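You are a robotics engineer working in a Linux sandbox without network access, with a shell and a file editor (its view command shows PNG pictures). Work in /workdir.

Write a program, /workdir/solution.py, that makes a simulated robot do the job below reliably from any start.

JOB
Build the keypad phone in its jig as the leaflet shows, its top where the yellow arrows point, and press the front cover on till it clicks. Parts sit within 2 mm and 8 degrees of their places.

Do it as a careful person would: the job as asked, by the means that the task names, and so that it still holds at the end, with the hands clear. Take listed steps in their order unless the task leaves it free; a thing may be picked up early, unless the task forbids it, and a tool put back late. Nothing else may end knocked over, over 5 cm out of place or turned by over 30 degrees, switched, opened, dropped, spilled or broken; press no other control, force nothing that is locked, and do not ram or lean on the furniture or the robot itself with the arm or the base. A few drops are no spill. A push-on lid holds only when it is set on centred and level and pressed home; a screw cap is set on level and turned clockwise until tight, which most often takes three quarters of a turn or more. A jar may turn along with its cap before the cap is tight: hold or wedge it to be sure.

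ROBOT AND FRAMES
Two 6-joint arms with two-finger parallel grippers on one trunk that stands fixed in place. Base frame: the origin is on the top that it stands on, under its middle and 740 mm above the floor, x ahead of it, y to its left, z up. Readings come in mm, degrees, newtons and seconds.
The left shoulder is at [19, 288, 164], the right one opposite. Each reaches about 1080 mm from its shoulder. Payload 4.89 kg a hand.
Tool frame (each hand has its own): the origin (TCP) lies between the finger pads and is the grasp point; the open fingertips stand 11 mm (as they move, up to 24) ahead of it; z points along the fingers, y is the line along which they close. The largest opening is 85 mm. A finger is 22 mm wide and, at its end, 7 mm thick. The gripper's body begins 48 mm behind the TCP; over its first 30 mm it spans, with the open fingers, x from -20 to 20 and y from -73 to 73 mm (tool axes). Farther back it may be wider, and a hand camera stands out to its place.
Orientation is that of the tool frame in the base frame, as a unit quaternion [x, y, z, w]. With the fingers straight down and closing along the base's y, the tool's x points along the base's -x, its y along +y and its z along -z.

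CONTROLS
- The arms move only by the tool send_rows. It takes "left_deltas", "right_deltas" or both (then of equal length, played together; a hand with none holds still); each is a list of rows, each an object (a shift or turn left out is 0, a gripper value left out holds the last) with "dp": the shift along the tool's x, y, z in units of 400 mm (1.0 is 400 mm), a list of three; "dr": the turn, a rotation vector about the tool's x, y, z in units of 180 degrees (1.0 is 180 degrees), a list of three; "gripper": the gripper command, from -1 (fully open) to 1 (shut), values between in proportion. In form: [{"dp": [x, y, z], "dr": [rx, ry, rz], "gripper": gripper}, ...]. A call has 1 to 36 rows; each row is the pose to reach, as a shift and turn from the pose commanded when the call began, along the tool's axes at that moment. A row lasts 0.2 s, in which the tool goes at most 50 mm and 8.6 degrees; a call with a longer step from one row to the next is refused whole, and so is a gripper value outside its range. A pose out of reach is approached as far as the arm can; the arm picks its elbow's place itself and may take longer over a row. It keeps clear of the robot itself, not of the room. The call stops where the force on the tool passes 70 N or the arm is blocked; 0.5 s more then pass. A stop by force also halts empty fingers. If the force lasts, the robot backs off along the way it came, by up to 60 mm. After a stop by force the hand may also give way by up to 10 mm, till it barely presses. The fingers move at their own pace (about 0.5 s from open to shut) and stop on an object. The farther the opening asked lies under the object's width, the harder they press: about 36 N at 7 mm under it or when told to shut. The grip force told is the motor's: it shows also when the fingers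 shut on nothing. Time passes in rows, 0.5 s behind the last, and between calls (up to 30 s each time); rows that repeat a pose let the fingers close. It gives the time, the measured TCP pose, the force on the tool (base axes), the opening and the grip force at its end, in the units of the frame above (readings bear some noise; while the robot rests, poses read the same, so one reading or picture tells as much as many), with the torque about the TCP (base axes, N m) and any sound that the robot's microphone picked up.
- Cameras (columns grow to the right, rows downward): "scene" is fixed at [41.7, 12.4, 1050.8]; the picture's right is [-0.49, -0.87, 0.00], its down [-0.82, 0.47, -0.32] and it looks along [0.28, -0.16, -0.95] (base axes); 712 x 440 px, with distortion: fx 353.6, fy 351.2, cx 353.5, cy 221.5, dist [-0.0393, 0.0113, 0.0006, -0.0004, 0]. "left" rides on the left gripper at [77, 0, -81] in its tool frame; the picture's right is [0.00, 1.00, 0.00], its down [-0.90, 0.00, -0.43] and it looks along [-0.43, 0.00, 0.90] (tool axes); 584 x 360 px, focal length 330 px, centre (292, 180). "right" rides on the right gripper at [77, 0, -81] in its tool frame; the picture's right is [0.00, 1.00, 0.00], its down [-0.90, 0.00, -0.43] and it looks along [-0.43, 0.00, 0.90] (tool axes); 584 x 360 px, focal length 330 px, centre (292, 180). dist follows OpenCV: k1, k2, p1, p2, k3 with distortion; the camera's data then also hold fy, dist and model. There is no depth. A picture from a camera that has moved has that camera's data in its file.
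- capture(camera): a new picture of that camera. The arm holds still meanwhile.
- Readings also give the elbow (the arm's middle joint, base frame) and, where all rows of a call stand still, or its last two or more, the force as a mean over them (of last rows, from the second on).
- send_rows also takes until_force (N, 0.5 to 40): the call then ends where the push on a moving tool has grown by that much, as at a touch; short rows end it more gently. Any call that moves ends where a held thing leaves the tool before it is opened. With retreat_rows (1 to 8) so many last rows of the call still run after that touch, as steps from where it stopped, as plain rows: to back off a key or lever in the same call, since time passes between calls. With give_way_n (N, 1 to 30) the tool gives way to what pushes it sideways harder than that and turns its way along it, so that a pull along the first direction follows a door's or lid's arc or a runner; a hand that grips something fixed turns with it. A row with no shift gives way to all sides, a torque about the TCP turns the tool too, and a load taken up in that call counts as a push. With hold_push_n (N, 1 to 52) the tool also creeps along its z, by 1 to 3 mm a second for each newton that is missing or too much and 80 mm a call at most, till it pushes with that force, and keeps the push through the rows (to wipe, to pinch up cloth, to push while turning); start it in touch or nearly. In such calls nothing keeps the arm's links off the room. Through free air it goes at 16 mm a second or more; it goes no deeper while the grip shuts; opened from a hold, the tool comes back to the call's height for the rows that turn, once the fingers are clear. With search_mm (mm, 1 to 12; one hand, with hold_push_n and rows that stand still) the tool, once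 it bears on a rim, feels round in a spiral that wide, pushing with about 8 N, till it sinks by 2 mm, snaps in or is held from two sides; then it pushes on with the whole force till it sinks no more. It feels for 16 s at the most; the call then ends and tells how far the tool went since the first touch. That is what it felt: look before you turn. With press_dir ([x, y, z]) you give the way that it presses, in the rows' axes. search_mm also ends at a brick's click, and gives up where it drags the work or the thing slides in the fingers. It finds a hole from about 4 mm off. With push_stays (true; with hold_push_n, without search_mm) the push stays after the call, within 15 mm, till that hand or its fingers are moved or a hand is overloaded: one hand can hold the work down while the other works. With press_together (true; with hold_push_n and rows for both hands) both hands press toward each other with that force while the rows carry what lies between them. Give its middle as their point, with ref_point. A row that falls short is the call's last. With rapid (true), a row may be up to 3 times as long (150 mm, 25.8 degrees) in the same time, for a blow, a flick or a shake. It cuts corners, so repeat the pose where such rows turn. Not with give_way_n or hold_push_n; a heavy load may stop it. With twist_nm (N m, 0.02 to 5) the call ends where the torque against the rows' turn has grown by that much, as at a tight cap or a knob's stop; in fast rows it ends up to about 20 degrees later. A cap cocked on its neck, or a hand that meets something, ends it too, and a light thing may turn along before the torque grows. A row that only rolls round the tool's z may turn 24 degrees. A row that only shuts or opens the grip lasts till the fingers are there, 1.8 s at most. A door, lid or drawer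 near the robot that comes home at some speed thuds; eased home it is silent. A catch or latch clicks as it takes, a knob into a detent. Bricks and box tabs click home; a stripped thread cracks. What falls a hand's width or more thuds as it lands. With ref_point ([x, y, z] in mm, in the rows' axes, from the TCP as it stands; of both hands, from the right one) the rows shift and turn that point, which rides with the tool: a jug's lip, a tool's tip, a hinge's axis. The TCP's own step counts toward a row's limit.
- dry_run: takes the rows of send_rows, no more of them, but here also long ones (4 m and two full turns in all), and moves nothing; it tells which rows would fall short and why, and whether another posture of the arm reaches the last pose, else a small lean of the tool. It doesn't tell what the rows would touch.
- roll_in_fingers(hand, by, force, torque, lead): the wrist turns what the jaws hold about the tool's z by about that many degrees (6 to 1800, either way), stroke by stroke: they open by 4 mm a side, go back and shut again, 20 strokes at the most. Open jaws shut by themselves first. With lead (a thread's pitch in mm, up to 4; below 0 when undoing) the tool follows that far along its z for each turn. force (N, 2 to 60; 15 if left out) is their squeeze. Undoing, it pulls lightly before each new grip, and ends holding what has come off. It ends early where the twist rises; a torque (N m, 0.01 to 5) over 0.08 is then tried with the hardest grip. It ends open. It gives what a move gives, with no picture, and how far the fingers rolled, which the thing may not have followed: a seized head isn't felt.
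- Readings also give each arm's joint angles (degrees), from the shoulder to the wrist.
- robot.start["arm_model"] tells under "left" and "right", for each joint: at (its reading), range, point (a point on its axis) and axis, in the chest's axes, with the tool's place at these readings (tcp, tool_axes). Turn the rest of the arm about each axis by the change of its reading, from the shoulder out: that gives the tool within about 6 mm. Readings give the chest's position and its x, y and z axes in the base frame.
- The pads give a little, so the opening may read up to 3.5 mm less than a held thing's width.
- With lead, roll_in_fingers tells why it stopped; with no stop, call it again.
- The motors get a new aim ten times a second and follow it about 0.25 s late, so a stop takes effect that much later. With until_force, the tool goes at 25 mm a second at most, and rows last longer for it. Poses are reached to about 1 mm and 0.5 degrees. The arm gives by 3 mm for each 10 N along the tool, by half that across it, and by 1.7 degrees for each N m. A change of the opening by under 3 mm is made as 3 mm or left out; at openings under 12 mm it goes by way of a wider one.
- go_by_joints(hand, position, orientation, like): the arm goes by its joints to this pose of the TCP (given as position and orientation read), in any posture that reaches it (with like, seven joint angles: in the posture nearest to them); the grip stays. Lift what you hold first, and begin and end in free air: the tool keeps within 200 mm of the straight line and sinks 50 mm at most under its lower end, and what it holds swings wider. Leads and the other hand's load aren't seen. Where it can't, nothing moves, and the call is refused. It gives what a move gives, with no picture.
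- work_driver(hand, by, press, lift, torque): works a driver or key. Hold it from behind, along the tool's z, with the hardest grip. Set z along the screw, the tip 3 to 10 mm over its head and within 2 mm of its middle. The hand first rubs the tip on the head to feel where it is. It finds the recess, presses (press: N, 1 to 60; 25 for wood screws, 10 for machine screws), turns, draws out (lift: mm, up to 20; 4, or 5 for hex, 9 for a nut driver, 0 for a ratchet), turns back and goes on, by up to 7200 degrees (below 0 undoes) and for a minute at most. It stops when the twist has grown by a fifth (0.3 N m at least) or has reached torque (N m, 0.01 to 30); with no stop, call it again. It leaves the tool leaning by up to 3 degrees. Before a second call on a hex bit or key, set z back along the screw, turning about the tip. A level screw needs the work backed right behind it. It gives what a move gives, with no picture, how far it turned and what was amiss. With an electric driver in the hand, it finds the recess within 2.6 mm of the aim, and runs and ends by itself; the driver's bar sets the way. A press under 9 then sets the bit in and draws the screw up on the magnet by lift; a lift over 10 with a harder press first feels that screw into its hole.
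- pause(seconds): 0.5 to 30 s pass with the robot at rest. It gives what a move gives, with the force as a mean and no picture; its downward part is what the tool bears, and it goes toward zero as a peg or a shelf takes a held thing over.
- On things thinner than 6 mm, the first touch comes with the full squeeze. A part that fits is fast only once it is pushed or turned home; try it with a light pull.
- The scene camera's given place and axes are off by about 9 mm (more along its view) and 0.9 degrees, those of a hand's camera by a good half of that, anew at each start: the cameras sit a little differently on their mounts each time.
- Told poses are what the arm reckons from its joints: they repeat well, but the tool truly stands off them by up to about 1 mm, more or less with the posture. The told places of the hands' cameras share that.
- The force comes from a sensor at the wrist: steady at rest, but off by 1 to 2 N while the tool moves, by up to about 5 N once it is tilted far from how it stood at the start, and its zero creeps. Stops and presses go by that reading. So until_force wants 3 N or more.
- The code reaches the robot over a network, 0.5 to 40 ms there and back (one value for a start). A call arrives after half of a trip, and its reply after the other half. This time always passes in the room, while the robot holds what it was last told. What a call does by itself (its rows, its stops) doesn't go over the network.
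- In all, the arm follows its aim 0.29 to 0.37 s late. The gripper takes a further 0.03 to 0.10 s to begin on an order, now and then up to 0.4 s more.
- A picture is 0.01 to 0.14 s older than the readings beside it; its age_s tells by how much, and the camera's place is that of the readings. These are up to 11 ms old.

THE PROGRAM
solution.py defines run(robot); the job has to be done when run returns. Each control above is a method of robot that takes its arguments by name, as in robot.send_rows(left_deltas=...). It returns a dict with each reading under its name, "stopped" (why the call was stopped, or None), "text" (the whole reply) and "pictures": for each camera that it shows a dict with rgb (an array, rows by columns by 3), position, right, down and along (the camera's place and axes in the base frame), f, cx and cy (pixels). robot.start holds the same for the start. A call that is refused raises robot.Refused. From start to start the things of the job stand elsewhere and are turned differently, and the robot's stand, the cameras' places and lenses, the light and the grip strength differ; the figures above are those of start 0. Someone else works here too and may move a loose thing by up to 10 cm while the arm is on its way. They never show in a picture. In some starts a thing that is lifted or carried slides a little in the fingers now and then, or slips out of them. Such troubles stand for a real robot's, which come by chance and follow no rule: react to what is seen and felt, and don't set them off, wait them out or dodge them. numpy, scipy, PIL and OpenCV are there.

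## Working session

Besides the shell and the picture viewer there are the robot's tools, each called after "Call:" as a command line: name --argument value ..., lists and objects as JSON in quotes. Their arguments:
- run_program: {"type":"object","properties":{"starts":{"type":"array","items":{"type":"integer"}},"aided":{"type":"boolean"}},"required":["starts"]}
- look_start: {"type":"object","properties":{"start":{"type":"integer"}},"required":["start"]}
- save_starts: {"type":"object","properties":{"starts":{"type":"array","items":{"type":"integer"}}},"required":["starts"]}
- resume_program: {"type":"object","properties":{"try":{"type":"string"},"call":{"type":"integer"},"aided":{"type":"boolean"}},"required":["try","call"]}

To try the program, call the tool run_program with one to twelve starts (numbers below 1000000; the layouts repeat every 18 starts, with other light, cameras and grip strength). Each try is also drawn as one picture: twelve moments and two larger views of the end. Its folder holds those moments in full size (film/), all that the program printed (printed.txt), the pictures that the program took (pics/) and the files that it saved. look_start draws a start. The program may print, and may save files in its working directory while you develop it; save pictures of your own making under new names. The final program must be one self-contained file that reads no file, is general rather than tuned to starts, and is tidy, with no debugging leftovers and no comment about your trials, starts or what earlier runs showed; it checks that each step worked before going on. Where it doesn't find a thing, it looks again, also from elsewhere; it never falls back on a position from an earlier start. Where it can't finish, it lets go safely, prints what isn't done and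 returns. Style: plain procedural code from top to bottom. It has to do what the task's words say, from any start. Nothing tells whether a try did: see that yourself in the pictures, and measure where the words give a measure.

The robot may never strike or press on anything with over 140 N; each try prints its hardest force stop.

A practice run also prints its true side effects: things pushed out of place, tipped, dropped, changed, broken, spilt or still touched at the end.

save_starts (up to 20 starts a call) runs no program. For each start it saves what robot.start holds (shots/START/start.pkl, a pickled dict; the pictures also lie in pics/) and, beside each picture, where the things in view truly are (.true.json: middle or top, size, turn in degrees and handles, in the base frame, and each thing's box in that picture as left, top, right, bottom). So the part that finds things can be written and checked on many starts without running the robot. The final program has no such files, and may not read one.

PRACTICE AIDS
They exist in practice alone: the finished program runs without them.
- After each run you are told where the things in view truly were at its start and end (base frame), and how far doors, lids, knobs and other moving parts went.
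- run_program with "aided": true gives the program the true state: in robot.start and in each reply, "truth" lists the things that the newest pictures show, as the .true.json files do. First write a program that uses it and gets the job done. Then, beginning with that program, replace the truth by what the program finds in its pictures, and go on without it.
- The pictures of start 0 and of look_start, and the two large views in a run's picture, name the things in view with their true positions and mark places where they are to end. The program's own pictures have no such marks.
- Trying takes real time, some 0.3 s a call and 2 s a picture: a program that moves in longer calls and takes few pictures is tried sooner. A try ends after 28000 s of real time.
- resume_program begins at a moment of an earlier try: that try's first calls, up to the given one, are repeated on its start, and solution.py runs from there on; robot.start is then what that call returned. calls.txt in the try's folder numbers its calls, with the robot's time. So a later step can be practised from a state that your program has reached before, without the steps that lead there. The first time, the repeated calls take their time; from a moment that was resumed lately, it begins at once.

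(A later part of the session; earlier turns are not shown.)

Call:
run_program --starts '[65,70,63,54,55,60]' --aided true

```text
start 65: the program ran to its end; ended at 6196 s after 4901 calls; force stops 0; side effects: none; picture: runs/044_start65/film.png
truly, at the start (base frame, mm): rear shell middle [262.0, 169.0, 19.0], turned -87.0 degrees; flat battery middle [222.0, 337.0, 16.0], turned -87.0 degrees; round loudspeaker middle [286.0, 366.0, 16.0], turned -87.0 degrees; torch lamp middle [354.0, 219.0, 16.0], turned -87.0 degrees; headphone socket middle [351.0, 269.0, 16.0], turned -87.0 degrees; main board middle [257.0, 249.0, 14.0], turned -87.0 degrees; display middle [275.0, -267.0, 15.0], turned -88.0 degrees; earpiece middle [352.0, -327.0, 15.0], turned -88.0 degrees; call key strip middle [277.0, -329.0, 16.0], turned -88.0 degrees; number keypad middle [350.0, -265.0, 16.0], turned -88.0 degrees; front cover middle [377.0, -167.0, 10.0], turned 118.0 degrees; leaflet middle [592.0, -65.0, 133.0], turned -80.0 degrees; parts board middle [329.0, -247.0, 7.0], turned -88.0 degrees
truly, at the end (base frame, mm): rear shell middle [322.0, 0.0, 28.0], turned -90.0 degrees; flat battery middle [293.0, 1.0, 28.0], turned -90.0 degrees; round loudspeaker middle [350.0, 10.0, 26.0], turned -116.0 degrees; main board middle [257.0, 249.0, 14.0], turned -87.0 degrees; display middle [272.0, -285.0, 7.0], turned -88.0 degrees; earpiece middle [347.0, -317.0, 15.0], turned -91.0 degrees; call key strip middle [273.0, -317.0, 16.0], turned -90.0 degrees; number keypad middle [347.0, -255.0, 16.0], turned -91.0 degrees; front cover middle [380.0, -159.0, 10.0], turned 115.0 degrees; parts board middle [328.0, -236.0, 7.0], turned -91.0 degrees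; leaflet middle [592.0, -65.0, 133.0], turned -80.0 degrees
Not finished: the charging socket could not be seated. Still to be fitted: ['charging socket', 'motor', 'main board', 'display', 'earpiece', 'call key strip', 'keypad', 'front cover']

start 70: the program ran to its end; ended at 539 s after 476 calls; force stops 0; side effects: none; picture: runs/044_start70/film.png
truly, at the start (base frame, mm): rear shell middle [266.0, 57.0, 19.0], turned -91.0 degrees; flat battery middle [239.0, 228.0, 16.0], turned -91.0 degrees; round loudspeaker middle [304.0, 252.0, 16.0], turned -91.0 degrees; square camera middle [303.0, 207.0, 16.0], turned -91.0 degrees; torch lamp middle [361.0, 101.0, 16.0], turned -91.0 degrees; headphone socket middle [362.0, 151.0, 16.0], turned -91.0 degrees; charging socket middle [363.0, 201.0, 16.0], turned -91.0 degrees; vibration motor middle [364.0, 251.0, 16.0], turned -91.0 degrees; main board middle [267.0, 137.0, 14.0], turned -91.0 degrees; display middle [198.0, -315.0, 15.0], turned -98.0 degrees; call key strip middle [189.0, -376.0, 16.0], turned -98.0 degrees; number keypad middle [272.0, -326.0, 16.0], turned -98.0 degrees; front cover middle [245.0, -241.0, 10.0], turned -98.0 degrees; leaflet middle [581.0, 8.0, 133.0], turned -80.0 degrees; parts board middle [255.0, -305.0, 7.0], turned -98.0 degrees; parts board middle [292.0, 147.0, 7.0], turned -91.0 degrees
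truly, at the end (base frame, mm): rear shell middle [322.0, -100.0, 28.0], turned -90.0 degrees; flat battery middle [312.0, -22.0, 3.0], turned 85.0 degrees; round loudspeaker middle [304.0, 252.0, 16.0], turned -91.0 degrees; square camera middle [303.0, 207.0, 16.0], turned -91.0 degrees; torch lamp middle [361.0, 101.0, 16.0], turned -91.0 degrees; headphone socket middle [362.0, 151.0, 16.0], turned -91.0 degrees; charging socket middle [363.0, 201.0, 16.0], turned -91.0 degrees; vibration motor middle [364.0, 251.0, 16.0], turned -91.0 degrees; main board middle [267.0, 137.0, 14.0], turned -91.0 degrees; display middle [198.0, -315.0, 15.0], turned -98.0 degrees; call key strip middle [189.0, -376.0, 16.0], turned -98.0 degrees; number keypad middle [272.0, -326.0, 16.0], turned -98.0 degrees; front cover middle [245.0, -241.0, 10.0], turned -98.0 degrees; parts board middle [292.0, 147.0, 7.0], turned -91.0 degrees; leaflet middle [581.0, 8.0, 133.0], turned -80.0 degrees; parts board middle [255.0, -305.0, 7.0], turned -98.0 degrees
Not finished: the battery was not found. Still to be fitted: ['battery', 'loudspeaker', 'camera', 'torch', 'headphone socket', 'charging socket', 'motor', 'main board', 'display', 'earpiece', 'call key strip', 'keypad', 'front cover']

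start 63: the program ran to its end; ended at 985 s after 1437 calls; force stops 0; side effects: none; picture: runs/044_start63/film.png
truly, at the start (base frame, mm): rear shell middle [95.0, 121.0, 19.0], turned -87.0 degrees; flat battery middle [56.0, 290.0, 16.0], turned -87.0 degrees; torch lamp middle [187.0, 171.0, 16.0], turned -87.0 degrees; headphone socket middle [185.0, 221.0, 16.0], turned -87.0 degrees; charging socket middle [182.0, 271.0, 16.0], turned -87.0 degrees; main board middle [91.0, 201.0, 14.0], turned -87.0 degrees; display middle [141.0, -218.0, 15.0], turned -87.0 degrees; call key strip middle [145.0, -279.0, 16.0], turned -87.0 degrees; number keypad middle [216.0, -213.0, 16.0], turned -87.0 degrees; front cover middle [171.0, -136.0, 10.0], turned -87.0 degrees; leaflet middle [479.0, 104.0, 133.0], turned -84.0 degrees; parts board middle [195.0, -196.0, 7.0], turned -87.0 degrees
truly, at the end (base frame, mm): rear shell middle [222.0, 0.0, 28.0], turned -90.0 degrees; flat battery middle [208.0, 0.0, 26.0], turned -90.0 degrees; round loudspeaker middle [219.0, 77.0, 9.0], turned -98.0 degrees; square camera middle [124.0, 256.0, 8.0], turned 112.0 degrees; torch lamp middle [187.0, 171.0, 16.0], turned -87.0 degrees; headphone socket middle [185.0, 221.0, 16.0], turned -87.0 degrees; charging socket middle [182.0, 271.0, 16.0], turned -87.0 degrees; vibration motor middle [180.0, 321.0, 16.0], turned -87.0 degrees; main board middle [91.0, 201.0, 14.0], turned -87.0 degrees; display middle [141.0, -218.0, 15.0], turned -87.0 degrees; call key strip middle [145.0, -279.0, 16.0], turned -87.0 degrees; number keypad middle [216.0, -213.0, 16.0], turned -87.0 degrees; front cover middle [171.0, -136.0, 10.0], turned -87.0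 degrees; leaflet middle [479.0, 104.0, 133.0], turned -84.0 degrees; parts board middle [195.0, -196.0, 7.0], turned -87.0 degrees; parts board middle [115.0, 213.0, 7.0], turned -87.0 degrees
Not finished: the loudspeaker was not found. Still to be fitted: ['loudspeaker', 'camera', 'torch', 'headphone socket', 'charging socket', 'motor', 'main board', 'display', 'earpiece', 'call key strip', 'keypad', 'front cover']

start 54: the program ran to its end; ended at 2868 s after 2534 calls; force stops 0; side effects: none; picture: runs/044_start54/film.png
truly, at the start (base frame, mm): rear shell middle [263.0, 45.0, 19.0], turned -83.0 degrees; flat battery middle [213.0, 211.0, 16.0], turned -83.0 degrees; round loudspeaker middle [274.0, 243.0, 16.0], turned -83.0 degrees; main board middle [254.0, 125.0, 14.0], turned -83.0 degrees; display middle [245.0, -350.0, 15.0], turned -94.0 degrees; call key strip middle [241.0, -411.0, 16.0], turned -94.0 degrees; number keypad middle [320.0, -355.0, 16.0], turned -94.0 degrees; front cover middle [285.0, -272.0, 10.0], turned -94.0 degrees; leaflet middle [590.0, -148.0, 133.0], turned -89.0 degrees; parts board middle [277.0, 138.0, 7.0], turned -83.0 degrees; parts board middle [301.0, -335.0, 7.0], turned -94.0 degrees
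truly, at the end (base frame, mm): rear shell middle [322.0, -100.0, 28.0], turned -90.0 degrees; flat battery middle [309.0, -99.0, 26.0], turned -90.0 degrees; round loudspeaker middle [351.0, -90.0, 26.0], turned -81.0 degrees; main board middle [254.0, 125.0, 14.0], turned -83.0 degrees; display middle [230.0, -333.0, 13.0], turned -85.0 degrees; call key strip middle [241.0, -412.0, 16.0], turned -94.0 degrees; number keypad middle [320.0, -355.0, 16.0], turned -94.0 degrees; front cover middle [286.0, -272.0, 10.0], turned -94.0 degrees; parts board middle [301.0, -336.0, 7.0], turned -94.0 degrees; leaflet middle [590.0, -148.0, 133.0], turned -89.0 degrees
Not finished: row 1 steps farther than a row can; nothing moved. Still to be fitted: ['charging socket', 'motor', 'main board', 'display', 'earpiece', 'call key strip', 'keypad', 'front cover']

start 55: the program ran to its end; ended at 3048 s after 2312 calls; force stops 0; side effects: none; picture: runs/044_start55/film.png
truly, at the start (base frame, mm): rear shell middle [261.0, 66.0, 19.0], turned -60.0 degrees; flat battery middle [151.0, 199.0, 16.0], turned -60.0 degrees; round loudspeaker middle [195.0, 253.0, 16.0], turned -60.0 degrees; square camera middle [217.0, 214.0, 16.0], turned -61.0 degrees; torch lamp middle [321.0, 153.0, 16.0], turned -60.0 degrees; headphone socket middle [297.0, 196.0, 16.0], turned -60.0 degrees; vibration motor middle [247.0, 283.0, 16.0], turned -61.0 degrees; main board middle [222.0, 136.0, 14.0], turned -60.0 degrees; display middle [238.0, -260.0, 15.0], turned -99.0 degrees; call key strip middle [228.0, -321.0, 16.0], turned -99.0 degrees; number keypad middle [312.0, -272.0, 16.0], turned -99.0 degrees; front cover middle [286.0, -187.0, 10.0],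 turned -99.0 degrees; leaflet middle [548.0, 18.0, 133.0], turned -91.0 degrees; parts board middle [295.0, -251.0, 7.0], turned -99.0 degrees; parts board middle [238.0, 158.0, 7.0], turned -61.0 degrees
truly, at the end (base frame, mm): rear shell middle [322.0, -50.0, 28.0], turned -90.0 degrees; flat battery middle [307.0, -50.0, 26.0], turned -90.0 degrees; round loudspeaker middle [349.0, -39.0, 26.0], turned -166.0 degrees; square camera middle [352.0, -63.0, 26.0], turned -90.0 degrees; torch lamp middle [364.0, -35.0, 30.0], turned -179.0 degrees; headphone socket middle [297.0, 196.0, 16.0], turned -60.0 degrees; vibration motor middle [247.0, 283.0, 16.0], turned -61.0 degrees; main board middle [222.0, 136.0, 14.0], turned -60.0 degrees; display middle [238.0, -260.0, 15.0], turned -99.0 degrees; call key strip middle [228.0, -321.0, 16.0], turned -99.0 degrees; number keypad middle [312.0, -272.0, 16.0], turned -99.0 degrees; front cover middle [286.0, -187.0, 10.0], turned -99.0 degrees; parts board middle [238.0, 158.0, 7.0], turned -61.0 degrees; parts board middle [295.0, -251.0, 7.0], turned -99.0 degrees; leaflet middle [548.0, 18.0, 133.0], turned -91.0 degrees
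Not finished: the torch was not found. Still to be fitted: ['torch', 'headphone socket', 'charging socket', 'motor', 'main board', 'display', 'earpiece', 'call key strip', 'keypad', 'front cover']

start 60: the program ran to its end; ended at 635 s after 684 calls; force stops 0; side effects: none; picture: runs/044_start60/film.png
truly, at the start (base frame, mm): rear shell middle [195.0, 9.0, 19.0], turned -87.0 degrees; flat battery middle [155.0, 177.0, 16.0], turned -87.0 degrees; round loudspeaker middle [219.0, 205.0, 16.0], turned -87.0 degrees; square camera middle [221.0, 160.0, 16.0], turned -87.0 degrees; torch lamp middle [287.0, 59.0, 16.0], turned -87.0 degrees; headphone socket middle [284.0, 109.0, 16.0], turned -87.0 degrees; charging socket middle [282.0, 159.0, 16.0], turned -87.0 degrees; vibration motor middle [279.0, 209.0, 16.0], turned -87.0 degrees; main board middle [190.0, 88.0, 14.0], turned -87.0 degrees; display middle [262.0, -353.0, 15.0], turned -72.0 degrees; earpiece middle [352.0, -390.0, 15.0], turned -72.0 degrees; call key strip middle [281.0, -412.0, 16.0], turned -72.0 degrees; number keypad middle [334.0, -330.0, 16.0], turned -72.0 degrees; front cover middle [253.0, -253.0, 10.0], turned -107.0 degrees; leaflet middle [583.0, -147.0, 133.0], turned -95.0 degrees; parts board middle [309.0, -319.0, 7.0], turned -72.0 degrees
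truly, at the end (base frame, mm): rear shell middle [322.0, -100.0, 28.0], turned -90.0 degrees; flat battery middle [296.0, -37.0, 10.0], turned 93.0 degrees; round loudspeaker middle [219.0, 205.0, 16.0], turned -87.0 degrees; main board middle [190.0, 88.0, 14.0], turned -87.0 degrees; front cover middle [253.0, -253.0, 10.0], turned -107.0 degrees; leaflet middle [583.0, -147.0, 133.0], turned -95.0 degrees; parts board middle [309.0, -319.0, 7.0], turned -72.0 degrees; parts board middle [215.0, 100.0, 7.0], turned -87.0 degrees
Not finished: the battery was not found. Still to be fitted: ['battery', 'loudspeaker', 'camera', 'torch', 'headphone socket', 'charging socket', 'motor', 'main board', 'display', 'earpiece', 'call key strip', 'keypad', 'front cover']
```

```bash
cd /workdir && python3 dev/st.py 'runs/044*' | cut -c1-1800
```

```text
044_start54 FAIL Not finished: row 1 steps farther than a row can; nothing moved. St | battery: G dropt12 unseen around G SLID(3.25,0.66) aside G | loudspeaker: G dropt8 h1.37 h-0.03 | camera: G dropt12 G | torch: G drop unseen around G aside TIP G | headphone socket: G dropt17 h2.07 h-0.23 | charging socket: G dropt17 G NOPICK G NOPICK unseen unseen unseen unseen unseen unseen unseen around unseen unseen unseen survey unseen unseen unseen unseen survey unseen G45) NOPICK unseen unseen unseen unseen around unseen unseen survey unseen unseen unseen survey unseen unseen unseen unseen unseen unseen unseen unseen unseen around unseen unseen unseen unseen unseen around unseen around around unseen survey unseen unseen unseen unseen survey unseen G30) NOPICK DRAG G NOPICK unseen around G NOPICK unseen unseen unseen around G45) NOPICK unseen unseen around G45) NOPICK DRAG G NOPICK G NOPICK G45) NOPICK G30) NOPICK DRAG unseen unseen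 unseen unseen unseen around unseen survey G NOPICK G NOPICK unseen unseen around G30) NOPICK unseen unseen unseen unseen around unseen survey G45) NOPICK DRAG unseen around unseen survey unseen unseen unseen survey unseen unseen unseen unseen unseen unseen around unseen unseen unseen unseen unseen around unseen around around survey unseen unseen unseen survey G NOPICK unseen unseen around G NOPICK unseen unseen around G45)
044_start55 FAIL Not finished: the torch was not found. Still to be fitted: ['torch' | battery: G dropt0 G | loudspeaker: G dropt0 unseen around G NOPICK G aside G | camera: G dropt13 G NOPICK G NOPICK G45) NOPICK G45) NOPICK DRAG G NOPICK G NOPICK G45) NOPICK G45) NOPICK DRAG G NOPICK G NOPICK G45) NOPICK G45) NOPICK DRAG G NOPICK G NOPICK G45) NOPICK G45) NOPICK DRAG G NOPICK G NOPICK G45) NOPICK G45) NOPICK DRAG G NOPICK G NOPICK G45) NOPICK G45) aside G | torch: G dropt90 unseen unseen around unseen unseen unseen survey unseen unseen unseen unseen unseen survey unseen unseen unseen unseen unseen unseen unseen around unseen unseen unseen unseen unseen around unseen unseen around unseen unseen around unseen unseen unseen survey unseen unseen unseen unseen survey unseen unseen unseen unseen unseen unseen unseen around unseen unseen unseen unseen unseen unseen around unseen unseen unseen unseen around unseen unseen around unseen survey unseen unseen unseen unseen survey unseen unseen unseen unseen unseen unseen unseen unseen unseen around unseen unseen unseen unseen unseen unseen around unseen unseen around
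044_start60 FAIL Not finished: the battery was not found. Still to be fitted: ['batt | battery: G dropt173 unseen around unseen unseen unseen survey unseen survey around around around around unseen survey unseen survey unseen around unseen around around around unseen survey unseen survey unseen around around around
044_start63 FAIL Not finished: the loudspeaker was not found. Still to be fitted: [' | battery: G-15) aside G dropt17 unseen around G DROP G | loudspeaker: G45) aside G dropt92 unseen around unseen unseen unseen survey unseen unseen unseen survey unseen unseen unseen unseen unseen unseen around unseen unseen unseen unseen around around around unseen unseen unseen survey unseen unseen unseen unseen survey unseen unseen unseen unseen around unseen around around around unseen unseen survey unseen unseen unseen survey unseen unseen unseen unseen unseen around unseen unseen unseen around around
044_start65 FAIL Not finished: the charging socket could not be seated. Still to be  | rear shell: G aside G | battery: G dropt14 unseen around G aside G | loudspeaker: G dropt180 unseen unseen around unseen unseen unseen survey unseen unseen survey unseen unseen unseen unseen around unseen unseen around unseen around unseen around unseen unseen survey unseen unseen survey unseen unseen unseen unseen unseen around unseen unseen around unseen unseen around around G NOPICK G aside TIP unseen unseen around TIP G | camera: G dropt18 G DROP NOPICK G NOPICK G45) aside G | torch: G DROP NOPICK unseen around G aside TIP G dropt90 unseen unseen around unseen unseen unseen survey unseen unseen unseen survey unseen unseen unseen unseen unseen unseen around unseen unseen unseen unseen unseen around unseen unseen unseen unseen around unseen unseen unseen around unseen survey unseen unseen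 unseen unseen unseen unseen survey unseen unseen unseen unseen around unseen unseen unseen unseen unseen around around around unseen unseen survey unseen unseen unseen unseen survey unseen G NOPICK unseen unseen unseen unseen around unseen unseen survey unseen unseen unseen unseen unseen survey unseen unseen unseen unseen unseen around unseen unseen unseen unseen unseen around unseen around around unseen unseen unseen survey unseen unseen unseen unseen survey unseen unseen unseen unseen unseen unseen unseen unseen around unseen unseen unseen unseen unseen around around around G NOPICK unseen around G45) NOPICK unseen unseen unseen unseen around unseen unseen survey unseen unseen unseen unseen unseen survey unseen unseen unseen unseen unseen unseen unseen around unseen unseen unseen unseen unseen unseen around unseen around around unseen unseen unseen survey G45) aside unseen around G DROP G | headp
044_start70 FAIL Not finished: the battery was not found. Still to be fitted: ['batt | battery: G dropt180 unseen around unseen unseen survey survey around around unseen around around survey survey around around around around survey unseen survey around around unseen around
```

```bash
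cd /workdir && for s in 70 60; do echo == $s; grep -n -A22 -- '----------- battery' runs/044_start$s/log.txt | cut -c1-220 | tail -14; done; cat dev/t26.py; cat dev/t39.py; cat dev/tl.py
```

```text
== 70
33-[174 v42] grasp True 50.1 
34-[174 v41] pick <0.17 -0.00 -22.28 | -90.0 t0.2> opening 50.1 f 18.7  TRUE [238.0, 228.0, 16.0] -1 t0 z[13.0, 18.0]
35-      DROPPED lean 1  TRUE [312.0, -22.0, 3.0] 175 t180 z[0.0, 5.0]
36-[188 v44] examine battery guess <299.67 -64.05 13.00 | -0.6 t0.0> -> None  TRUE [312.0, -22.0, 3.0] 175 t180 z[0.0, 5.0]
37-[197 v46] look_around None  TRUE [312.0, -22.0, 3.0] 175 t180 z[0.0, 5.0]
38-[204 v49] examine battery guess <238.14 227.63 10.99 | -1.1 t0.0> -> None  TRUE [312.0, -22.0, 3.0] 175 t180 z[0.0, 5.0]
39-[214 v54] best_fit (0.22, <272.77 229.39 55.20 | -90.7 t0.0>) 
40-[214 v51] examine battery guess <283.00 202.02 18.84 | 179.2 t0.0> -> None  TRUE [312.0, -22.0, 3.0] 175 t180 z[0.0, 5.0]
41-[232 v54] survey ('right', 6) 
42-[253 v60] survey ('left', 5) 
43-[262 v65] look_around None  TRUE [312.0, -22.0, 3.0] 175 t180 z[0.0, 5.0]
44-[271 v68] look_around None  TRUE [312.0, -22.0, 3.0] 175 t180 z[0.0, 5.0]
45-[287 v74] examine battery guess <319.17 -31.86 25.21 | -96.0 t0.0> -> None  TRUE [312.0, -22.0, 3.0] 175 t180 z[0.0, 5.0]
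46-[287 v71] look_around None  TRUE [312.0, -22.0, 3.0] 175 t180 z[0.0, 5.0]
== 60
33-[186 v42] grasp True 50.1 
34-[186 v41] pick <-0.44 -0.00 -22.18 | -90.0 t0.1> opening 50.1 f 17.9  TRUE [155.0, 177.0, 16.0] 4 t0 z[13.0, 19.0]
35-      DROPPED lean 8  TRUE [296.0, -37.0, 10.0] -177 t173 z[5.0, 15.0]
36-[200 v44] examine battery guess <289.70 -67.28 13.00 | 0.4 t0.0> -> None  TRUE [296.0, -37.0, 10.0] -177 t173 z[5.0, 15.0]
37-[209 v46] look_around None  TRUE [296.0, -37.0, 10.0] -177 t173 z[5.0, 15.0]
38-[216 v49] examine battery guess <154.63 177.29 11.00 | 3.3 t0.0> -> None  TRUE [296.0, -37.0, 10.0] -177 t173 z[5.0, 15.0]
39-[226 v51] examine battery guess <201.52 168.09 8.81 | -174.3 t0.0> -> None  TRUE [296.0, -37.0, 10.0] -177 t173 z[5.0, 15.0]
40-[256 v54] examine battery guess <167.47 357.37 12.00 | 152.3 t0.0> -> None  TRUE [296.0, -37.0, 10.0] -177 t173 z[5.0, 15.0]
41-[274 v56] survey ('right', 6) 
42-[304 v62] examine battery guess <166.29 359.00 10.92 | 152.9 t0.0> -> None  TRUE [296.0, -37.0, 10.0] -177 t173 z[5.0, 15.0]
43-[325 v64] survey ('left', 5) 
44-[334 v69] look_around None  TRUE [296.0, -37.0, 10.0] -177 t173 z[5.0, 15.0]
45-[343 v72] look_around None  TRUE [296.0, -37.0, 10.0] -177 t173 z[5.0, 15.0]
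46-[352 v75] look_around None  TRUE [296.0, -37.0, 10.0] -177 t173 z[5.0, 15.0]
from tl import *
import re
ims=[]
for f in sorted(glob.glob(sys.argv[1])):
    v=loadview(f); name=re.search(r'-(.*)\.pkl',f)[1].replace('_',' ').split(' on its')[0]
    t=[t for t in v['truth'] if t['name']==TN[name]]
    if not t: continue
    im=draw(v,[],sc=3,crop=(np.array(t[0]['centre']),int(sys.argv[2]))); cv2.putText(im,f.split('/')[-1][1:16],(2,12),0,0.45,(0,255,255),1); ims.append(im)
cv2.imwrite('/tmp/a.png',grid(ims,int(sys.argv[3])))
from tl import *
ims=[]
for f in sorted(glob.glob(sys.argv[1])):
    v=loadview(f); ims.append(draw(v,[],1))
cv2.imwrite('/tmp/a.png',grid(ims,min(len(ims),3)))
# offline helpers
import sys,glob,pickle,time,types
import numpy as np, cv2
np.set_printoptions(precision=2,suppress=True,linewidth=170)
src=''.join(open(f).read() for f in sorted(glob.glob('/workdir/src/[a-y]_*.py')))
M=types.ModuleType('M'); exec(compile(src,'sol','exec'),M.__dict__)
def oldview(f,hand):
    d=pickle.load(open(f,'rb')); r=d['r']
    return M.make_view(hand,d['pic'],r[hand+'_position'],r[hand+'_opening'])
def draw(view,items,sc=2,boxes=(),crop=None):
    im=cv2.resize(np.clip(view['rgb'],0,255).astype(np.uint8)[:,:,::-1],None,fx=sc,fy=sc,interpolation=cv2.INTER_CUBIC).copy()
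    cs,_=cv2.findContours(cv2.resize(view['free'],None,fx=sc,fy=sc,interpolation=cv2.INTER_NEAREST),cv2.RETR_LIST,cv2.CHAIN_APPROX_NONE)
    cv2.drawContours(im,cs,-1,(255,0,255),1)
    for model,pose in items:
        e=M.find_edges(view,model,pose,1.5)
        px=(M.project(view,M.transform(pose,model['points']))+.5)*sc-.5
        for p,s,f,o in zip(px,e['seen'],e['found'],e['offset']):
            if s and abs(p).max()<1e4: cv2.circle(im,tuple(np.round(p).astype(int).tolist()),1,(0,255,0) if f and abs(o)<1 else (0,0,255),-1)
    if crop is not None:
        c=((M.project(view,crop[0])+.5)*sc).astype(int); w=crop[1]
        im=cv2.getRectSubPix(im,(w,w),(float(c[0]),float(c[1])))
    return im[::-1,::-1].copy()
def grid(ims,cols):
    ims=list(ims)
    while len(ims)%cols: ims.append(ims[0]*0)
    return np.vstack([np.hstack(ims[i:i+cols]) for i in range(0,len(ims),cols)])
def ps(T): return np.r_[T[:3,3],M.yaw_of(T),M.tilt_of(T)]
TN={'rear shell':'rear shell','battery':'flat battery','loudspeaker':'round loudspeaker','camera':'square camera','torch':'torch lamp','headphone socket':'headphone socket','charging socket':'charging socket','motor':'vibration motor','main board':'main board','display':'display','earpiece':'earpiece','call key strip':'call key strip','keypad':'number keypad','front cover':'front cover'}
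def loadview(f,mount=None):
    d=pickle.load(open(f,'rb')); h=d['hand']; r=d['r']
    if mount is not None: M.mounts[h]=mount
    elif d['mount'] is not None: M.mounts[h]=d['mount']
    else: M.mounts.pop(h,None)
    v=M.make_view(h,d['pic'],r[h+'_position'],r[h+'_opening']); v['truth']=d['truth']; v['r']=r
    return v
def truths(run):
    T={}
    for f in sorted(glob.glob(run+'/v*.pkl')):
        for t in pickle.load(open(f,'rb'))['truth'] or []: T.setdefault(t['name'],t)
    return T
```

```bash
cd /workdir && ls runs | sed 's/_start.*//' | uniq -c | tail -25 | tr '\n' ' '; echo; for r in runs/03[0-9]_* runs/040_*; do [ -f $r/log.txt ] && grep -H -A2 'left the tool' $r/log.txt | grep -v '^--' | cut -c1-260 | sed 's/runs.//; s/.log.txt//' ; done | grep -v 'best_fit' | cut -c1-200 | head -90
```

```text
      4 020       6 021       6 022       6 023       1 024      10 025       1 026       1 027       1 028       1 029       1 030       1 031       1 032       1 033       4 034       4 035       7 036       7 037       6 038      10 039      10 040       1 041       1 042       1 043       6 044 
033_start31:      ! call 792 {'stopped': 'stopped in row 3 (right hand): the held thing left the tool; the commanded '} ([241.5  28.   41.5]) [[0.0, -1.4, 2.7]]
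033_start31-[795 v95] tip_over None 
033_start31-[811 v98] examine motor guess <313.30 -42.01 25.00 | 86.0 t0.0> -> None  TRUE [251.0, 32.0, 16.0] 64 t180 z[13.0, 18.0]
033_start31:      ! call 982 {'stopped': 'stopped in row 15 (right hand): the held thing left the tool; the commanded'} ([249.2  47.8  45.7]) [[-0.8, -2.9, -0.9]]
033_start31-[983 v125] tip_over None 
033_start31:      ! call 1466 {'stopped': 'stopped in row 2 (right hand): the held thing left the tool; the commanded '} ([241.8  29.2  44.8]) [[0.7, -1.6, 0.2]]
033_start31-[1469 v202] tip_over None 
034_start35:      ! call 163 {'stopped': 'stopped in row 2 (right hand): the held thing left the tool; the commanded '} ([291.7  60.   53.8]) [[-0.6, 0.7, -0.5]]
034_start35-[169 v40] examine rear shell guess <284.58 51.75 13.00 | -6.0 t0.0> -> <284.23 54.64 14.84 | -6.8 t23.6>  TRUE [284.0, 57.0, 20.0] -8 t24 z[0.0, 40.0]
034_start35:      ! call 638 {'stopped': 'stopped in row 1 (right hand): the held thing left the tool; the commanded '} ([281.1  64.5  35.2]) [[-0.2, 0.4, -0.5]]
034_start35-[639 v87] pick None opening 54.3 f 0.0  TRUE [281.0, 59.0, 18.0] -14 t19 z[-1.0, 37.0]
034_start35:      ! call 663 {'stopped': 'stopped in row 3 (right hand): the held thing left the tool; the commanded '} ([281.7  63.9  38.5]) [[-6.3, -10.6, 21.5]]
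034_start35-[665 v90] pick None opening 48.4 f 0.1  TRUE [282.0, 62.0, 18.0] -14 t18 z[-1.0, 37.0]
034_start36:      ! call 214 {'stopped': 'stopped in row 3 (right hand): the held thing left the tool; the commanded '} ([297.8 -28.6  50. ]) [[-0.7, -0.5, -0.2]]
034_start36-[220 v46] examine rear shell guess <297.47 -32.92 13.00 | -3.1 t0.0> -> <297.69 -31.00 4.91 | -3.7 t10.4>  TRUE [298.0, -29.0, 11.0] -4 t11 z[0.0, 22.0]
034_start36:      ! call 720 {'stopped': 'stopped in row 2 (right hand): the held thing left the tool; the commanded '} ([259.9  46.   54.7]) [[0.0, 0.1, -0.8]]
034_start36-[726 v96] examine rear shell guess <260.36 46.01 13.00 | -3.6 t0.0> -> <260.69 55.63 12.34 | -4.8 t0.0>  TRUE [261.0, 56.0, 19.0] -5 t0 z[13.0, 24.0]
034_start36:      ! call 905 {'stopped': 'stopped in row 3 (right hand): the held thing left the tool; the commanded '} ([255.8  78.9  33.4]) [[-0.4, -0.2, 1.0]]
034_start36-[907 v123] pick None opening 48.0 f 0.0  TRUE [266.0, 81.0, 9.0] 7 t4 z[5.0, 13.0]
034_start37:      ! call 161 {'stopped': 'stopped in row 3 (right hand): the held thing left the tool; the commanded '} ([282.5  26.4  33.6]) [[0.3, 0.1, 1.2]]
034_start37-[163 v38] pick None opening 51.9 f 0.1  TRUE [285.0, 20.0, 16.0] 17 t6 z[8.0, 24.0]
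035_start35:      ! call 164 {'stopped': 'stopped in row 1 (right hand): the held thing left the tool; the commanded '} ([293.1  80.2  30.4]) [[-0.7, 0.6, 0.2]]
035_start35-[165 v38] pick None opening 54.3 f 0.1  TRUE [275.0, 89.0, 12.0] -11 t2 z[5.0, 20.0]
035_start35:      ! call 481 {'stopped': 'stopped in row 3 (right hand): the held thing left the tool; the commanded '} ([296.6  87.9  27.6]) [[-1.8, 1.5, 4.0]]
035_start35-[483 v62] pick None opening 53.5 f 0.0  TRUE [278.0, 91.0, 11.0] -7 t7 z[0.0, 21.0]
035_start35:      ! call 1009 {'stopped': 'stopped in row 3 (right hand): the held thing left the tool; the commanded '} ([295.   89.1  26.8]) [[-0.6, 0.0, 2.4]]
035_start35-[1011 v101] pick None opening 55.7 f 0.1  TRUE [278.0, 93.0, 11.0] -8 t7 z[0.0, 21.0]
035_start35-[1017 v102] feel_top rear shell 0.02 F [-0.6, 0.2, 0.1] TRUE [278.0, 93.0, 11.0] -8 t6 z[1.0, 21.0] 
035_start36:      ! call 2191 {'stopped': 'stopped in row 3 (right hand): the held thing left the tool; the commanded '} ([303.5 102.9  37.3]) [[-1.0, 0.8, -0.7]]
035_start36-[2192 v376] pick None opening 45.2 f 0.1  TRUE [263.0, 96.0, 12.0] 4 t14 z[5.0, 20.0]
035_start36:      ! call 2558 {'stopped': 'stopped in row 3 (right hand): the held thing left the tool; the commanded '} ([214.  121.9  38. ]) [[-0.7, 1.4, -0.5]]
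035_start36-[2559 v406] pick None opening 44.8 f 0.2  TRUE [255.0, 121.0, 12.0] 2 t14 z[5.0, 20.0]
035_start37:      ! call 1224 {'stopped': 'stopped in row 3 (left hand): the held thing left the tool; the commanded p'} ([ 306.1 -118.2   31.6]) [[-0.5, 2.2, 3.1]]
035_start37-[1226 v230] pick None opening 36.1 f 0.2  TRUE [305.0, -122.0, 9.0] -8 t5 z[5.0, 12.0]
035_start45:      ! call 2161 {'stopped': 'stopped in row 3 (right hand): the held thing left the tool; the commanded ', 'hardest press of base, trunk or arm so far': '49 N'} ([108.1 151.2  33.6]) [[-
035_start45-      ! call 2162 {'hardest press of base, trunk or arm so far': '49 N'} ([108.1 151.6  33.4]) [[-0.5, 0.0, 3.7]]
035_start45-      ! call 2163 {'hardest press of base, trunk or arm so far': '49 N'} ([108.1 151.6  44.9]) [[-0.3, 0.1, 0.3]]
036_start36:      ! call 311 {'stopped': 'stopped in row 2 (right hand): the held thing left the tool; the commanded '} ([300.5 -31.8  27.9]) [[-0.9, 0.7, 0.7]]
036_start36-[313 v50] grasp False 53.2 
036_start36-[313 v49] pick None opening 53.2 f 0.0  TRUE [302.0, -40.0, 13.0] 0 t16 z[0.0, 26.0]
036_start36:      ! call 604 {'stopped': 'stopped in row 3 (right hand): the held thing left the tool; the commanded '} ([331.2 -17.9  47.9]) [[0.0, -0.1, -0.3]]
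036_start36-[610 v74] examine rear shell guess <285.81 -24.37 13.00 | 3.5 t0.0> -> <286.61 -23.05 6.60 | 2.9 t4.1>  TRUE [287.0, -22.0, 12.0] 3 t4 z[5.0, 20.0]
036_start38:      ! call 133 {'stopped': 'stopped in row 4 (right hand): the held thing left the tool; the commanded '} ([313.7 -81.6  56.4]) [[-0.3, -0.7, -0.1]]
036_start38-      DROPPED lean 5  TRUE [300.0, -39.0, 13.0] 2 t15 z[0.0, 25.0]
036_start38-[143 v35] examine rear shell guess <313.19 -82.38 23.00 | 0.2 t0.0> -> None  TRUE [300.0, -39.0, 13.0] 2 t15 z[0.0, 25.0]
036_start38:      ! call 366 {'stopped': 'stopped in row 3 (right hand): the held thing left the tool; the commanded '} ([354.5 -25.7  33.1]) [[-1.1, -1.3, 1.0]]
036_start38-[368 v58] grasp False 52.0 
036_start38-[368 v57] pick None opening 52.0 f 0.0  TRUE [309.0, -27.0, 13.0] 3 t4 z[5.0, 20.0]
036_start39:      ! call 631 {'stopped': 'stopped in row 6 (right hand): the held thing left the tool; the commanded '} ([292.5  73.2  61.5]) [[-0.2, 0.9, 0.3]]
036_start39-      DROPPED lean 3  TRUE [292.0, 77.0, 6.0] 2 t10 z[0.0, 12.0]
036_start39:      ! call 660 {'stopped': 'stopped in row 3 (right hand): the held thing left the tool; the commanded '} ([292.7  80.9  37.1]) [[0.6, 0.1, -0.2]]
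036_start39-[661 v89] grasp False 43.9 
036_start39-[661 v88] pick None opening 43.9 f 0.1  TRUE [292.0, 77.0, 6.0] 2 t10 z[0.0, 12.0]
036_start39:      ! call 1124 {'stopped': 'stopped in row 3 (right hand): the held thing left the tool; the commanded '} ([243.3  68.6  27.1]) [[0.0, -0.2, 2.6]]
036_start39-[1125 v122] straddle -45 over 2.2 
036_start39-[1129 v122] grasp False 47.9 
036_start45:      ! call 638 {'stopped': 'stopped in row 3 (right hand): the held thing left the tool; the commanded '} ([115.7  87.   31.3]) [[-0.4, 1.3, 7.4]]
036_start45-[640 v89] grasp False 45.2 
036_start45-[640 v88] pick None opening 45.2 f 0.0  TRUE [160.0, 89.0, 8.0] 1 t15 z[0.0, 16.0]
036_start45:      ! call 679 {'stopped': 'stopped in row 3 (right hand): the held thing left the tool; the commanded '} ([115.6  83.2  28.5]) [[-0.9, -3.5, 9.3]]
036_start45-[681 v92] grasp False 50.0 
036_start45-[681 v91] pick None opening 50.0 f 0.1  TRUE [160.0, 89.0, 8.0] 2 t15 z[0.0, 16.0]
036_start45:      ! call 791 {'stopped': 'stopped in row 3 (right hand): the held thing left the tool; the commanded '} ([144.2  69.   29.1]) [[-0.7, 2.0, 6.3]]
036_start45-[793 v104] grasp False 49.2 
036_start45-[793 v103] pick None opening 49.2 f 0.1  TRUE [190.0, 60.0, 9.0] 3 t16 z[0.0, 17.0]
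037_start35:      ! call 131 {'stopped': 'stopped in row 27 (right hand): the held thing left the tool; the commanded'} ([321.4   0.4  57.3]) [[-0.6, 0.3, 0.0]]
037_start35-      DROPPED lean 3  TRUE [322.0, 2.0, 31.0] 37 t0 z[25.0, 36.0]
037_start39:      ! call 260 {'stopped': 'stopped in row 3 (right hand): the held thing left the tool; the commanded '} ([221.2 224.9  37. ]) [[0.9, -0.5, 3.9]]
037_start39-[261 v57] grasp False 42.5 
037_start39-[261 v56] pick None opening 42.5 f 0.2  TRUE [219.0, 224.0, 14.0] 83 t0 z[13.0, 16.0]
037_start39:      ! call 594 {'stopped': 'stopped in row 3 (right hand): the held thing left the tool; the commanded '} ([221.9 210.   36.9]) [[0.0, 0.0, 1.9]]
037_start39-[596 v87] grasp False 47.9 
037_start39-[596 v86] pick None opening 47.9 f 0.0  TRUE [225.0, 209.0, 14.0] 83 t0 z[13.0, 16.0]
037_start45:      ! call 259 {'stopped': 'stopped in row 3 (right hand): the held thing left the tool; the commanded '} ([155.9 105.9  31.7]) [[-0.4, -0.6, 2.7]]
037_start45-[261 v54] grasp False 48.8 
037_start45-[261 v53] pick None opening 48.8 f 0.0  TRUE [151.0, 106.0, 13.0] 90 t9 z[7.0, 19.0]
038_start33:      ! call 289 {'stopped': 'stopped in row 3 (right hand): the held thing left the tool; the commanded '} ([320.1 -44.   54.7]) [[-0.3, -0.2, 0.7]]
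038_start33-[291 v62] grasp False 49.2 
038_start33-[291 v61] pick None opening 49.2 f 0.0  TRUE [321.0, -47.0, 33.0] 28 t10 z[27.0, 39.0]
038_start35:      ! call 269 {'stopped': 'stopped in row 3 (right hand): the held thing left the tool; the commanded '} ([295.7 125.2  31.6]) [[-2.0, 0.0, 4.9]]
038_start35-[271 v57] grasp False 47.6 
038_start35-[271 v56] pick None opening 47.6 f 0.0  TRUE [295.0, 127.0, 12.0] 88 t14 z[5.0, 19.0]
038_start39:      ! call 196 {'stopped': 'stopped in row 3 (right hand): the held thing left the tool; the commanded '} ([320.9   0.8  50.7]) [[0.5, -0.1, 1.2]]
038_start39-[196 v46] lower err [-1.24  0.79  8.93] yaw -0.96 F [0.5, -0.1, 1.2] 
038_start39:      ! call 246 {'stopped': 'stopped in row 3 (right hand): the held thing left the tool; the commanded '} ([220.7 224.3  66.3]) [[0.1, 0.3, -0.1]]
038_start39-[252 v55] examine main board guess <220.87 224.43 13.00 | -7.6 t0.0> -> <220.30 222.42 13.26 | -8.3 t0.0>  TRUE [220.0, 222.0, 14.0] -8 t0 z[13.0, 16.0]
038_start39:      ! call 357 {'stopped': 'stopped in row 3 (right hand): the held thing left the tool; the commanded '} ([217.8 225.1  65.9]) [[0.1, 0.0, -0.3]]
038_start39-[363 v73] examine main board guess <217.83 225.02 13.00 | -8.6 t0.0> -> <218.61 226.08 13.12 | -7.1 t0.0>  TRUE [219.0, 226.0, 14.0] -7 t0 z[13.0, 16.0]
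039_start54:      ! call 767 {'stopped': 'stopped in row 2 (left hand): the held thing left the tool; the commanded p'} ([320.2 -99.   66.6]) [[0.4, 0.4, -0.1]]
039_start54-[770 v141] feel_top front cover -0.15 F [0.3, 0.3, 1.1] TRUE [322.0, -100.0, 31.0] 0 t0 z[26.0, 36.0] 
```

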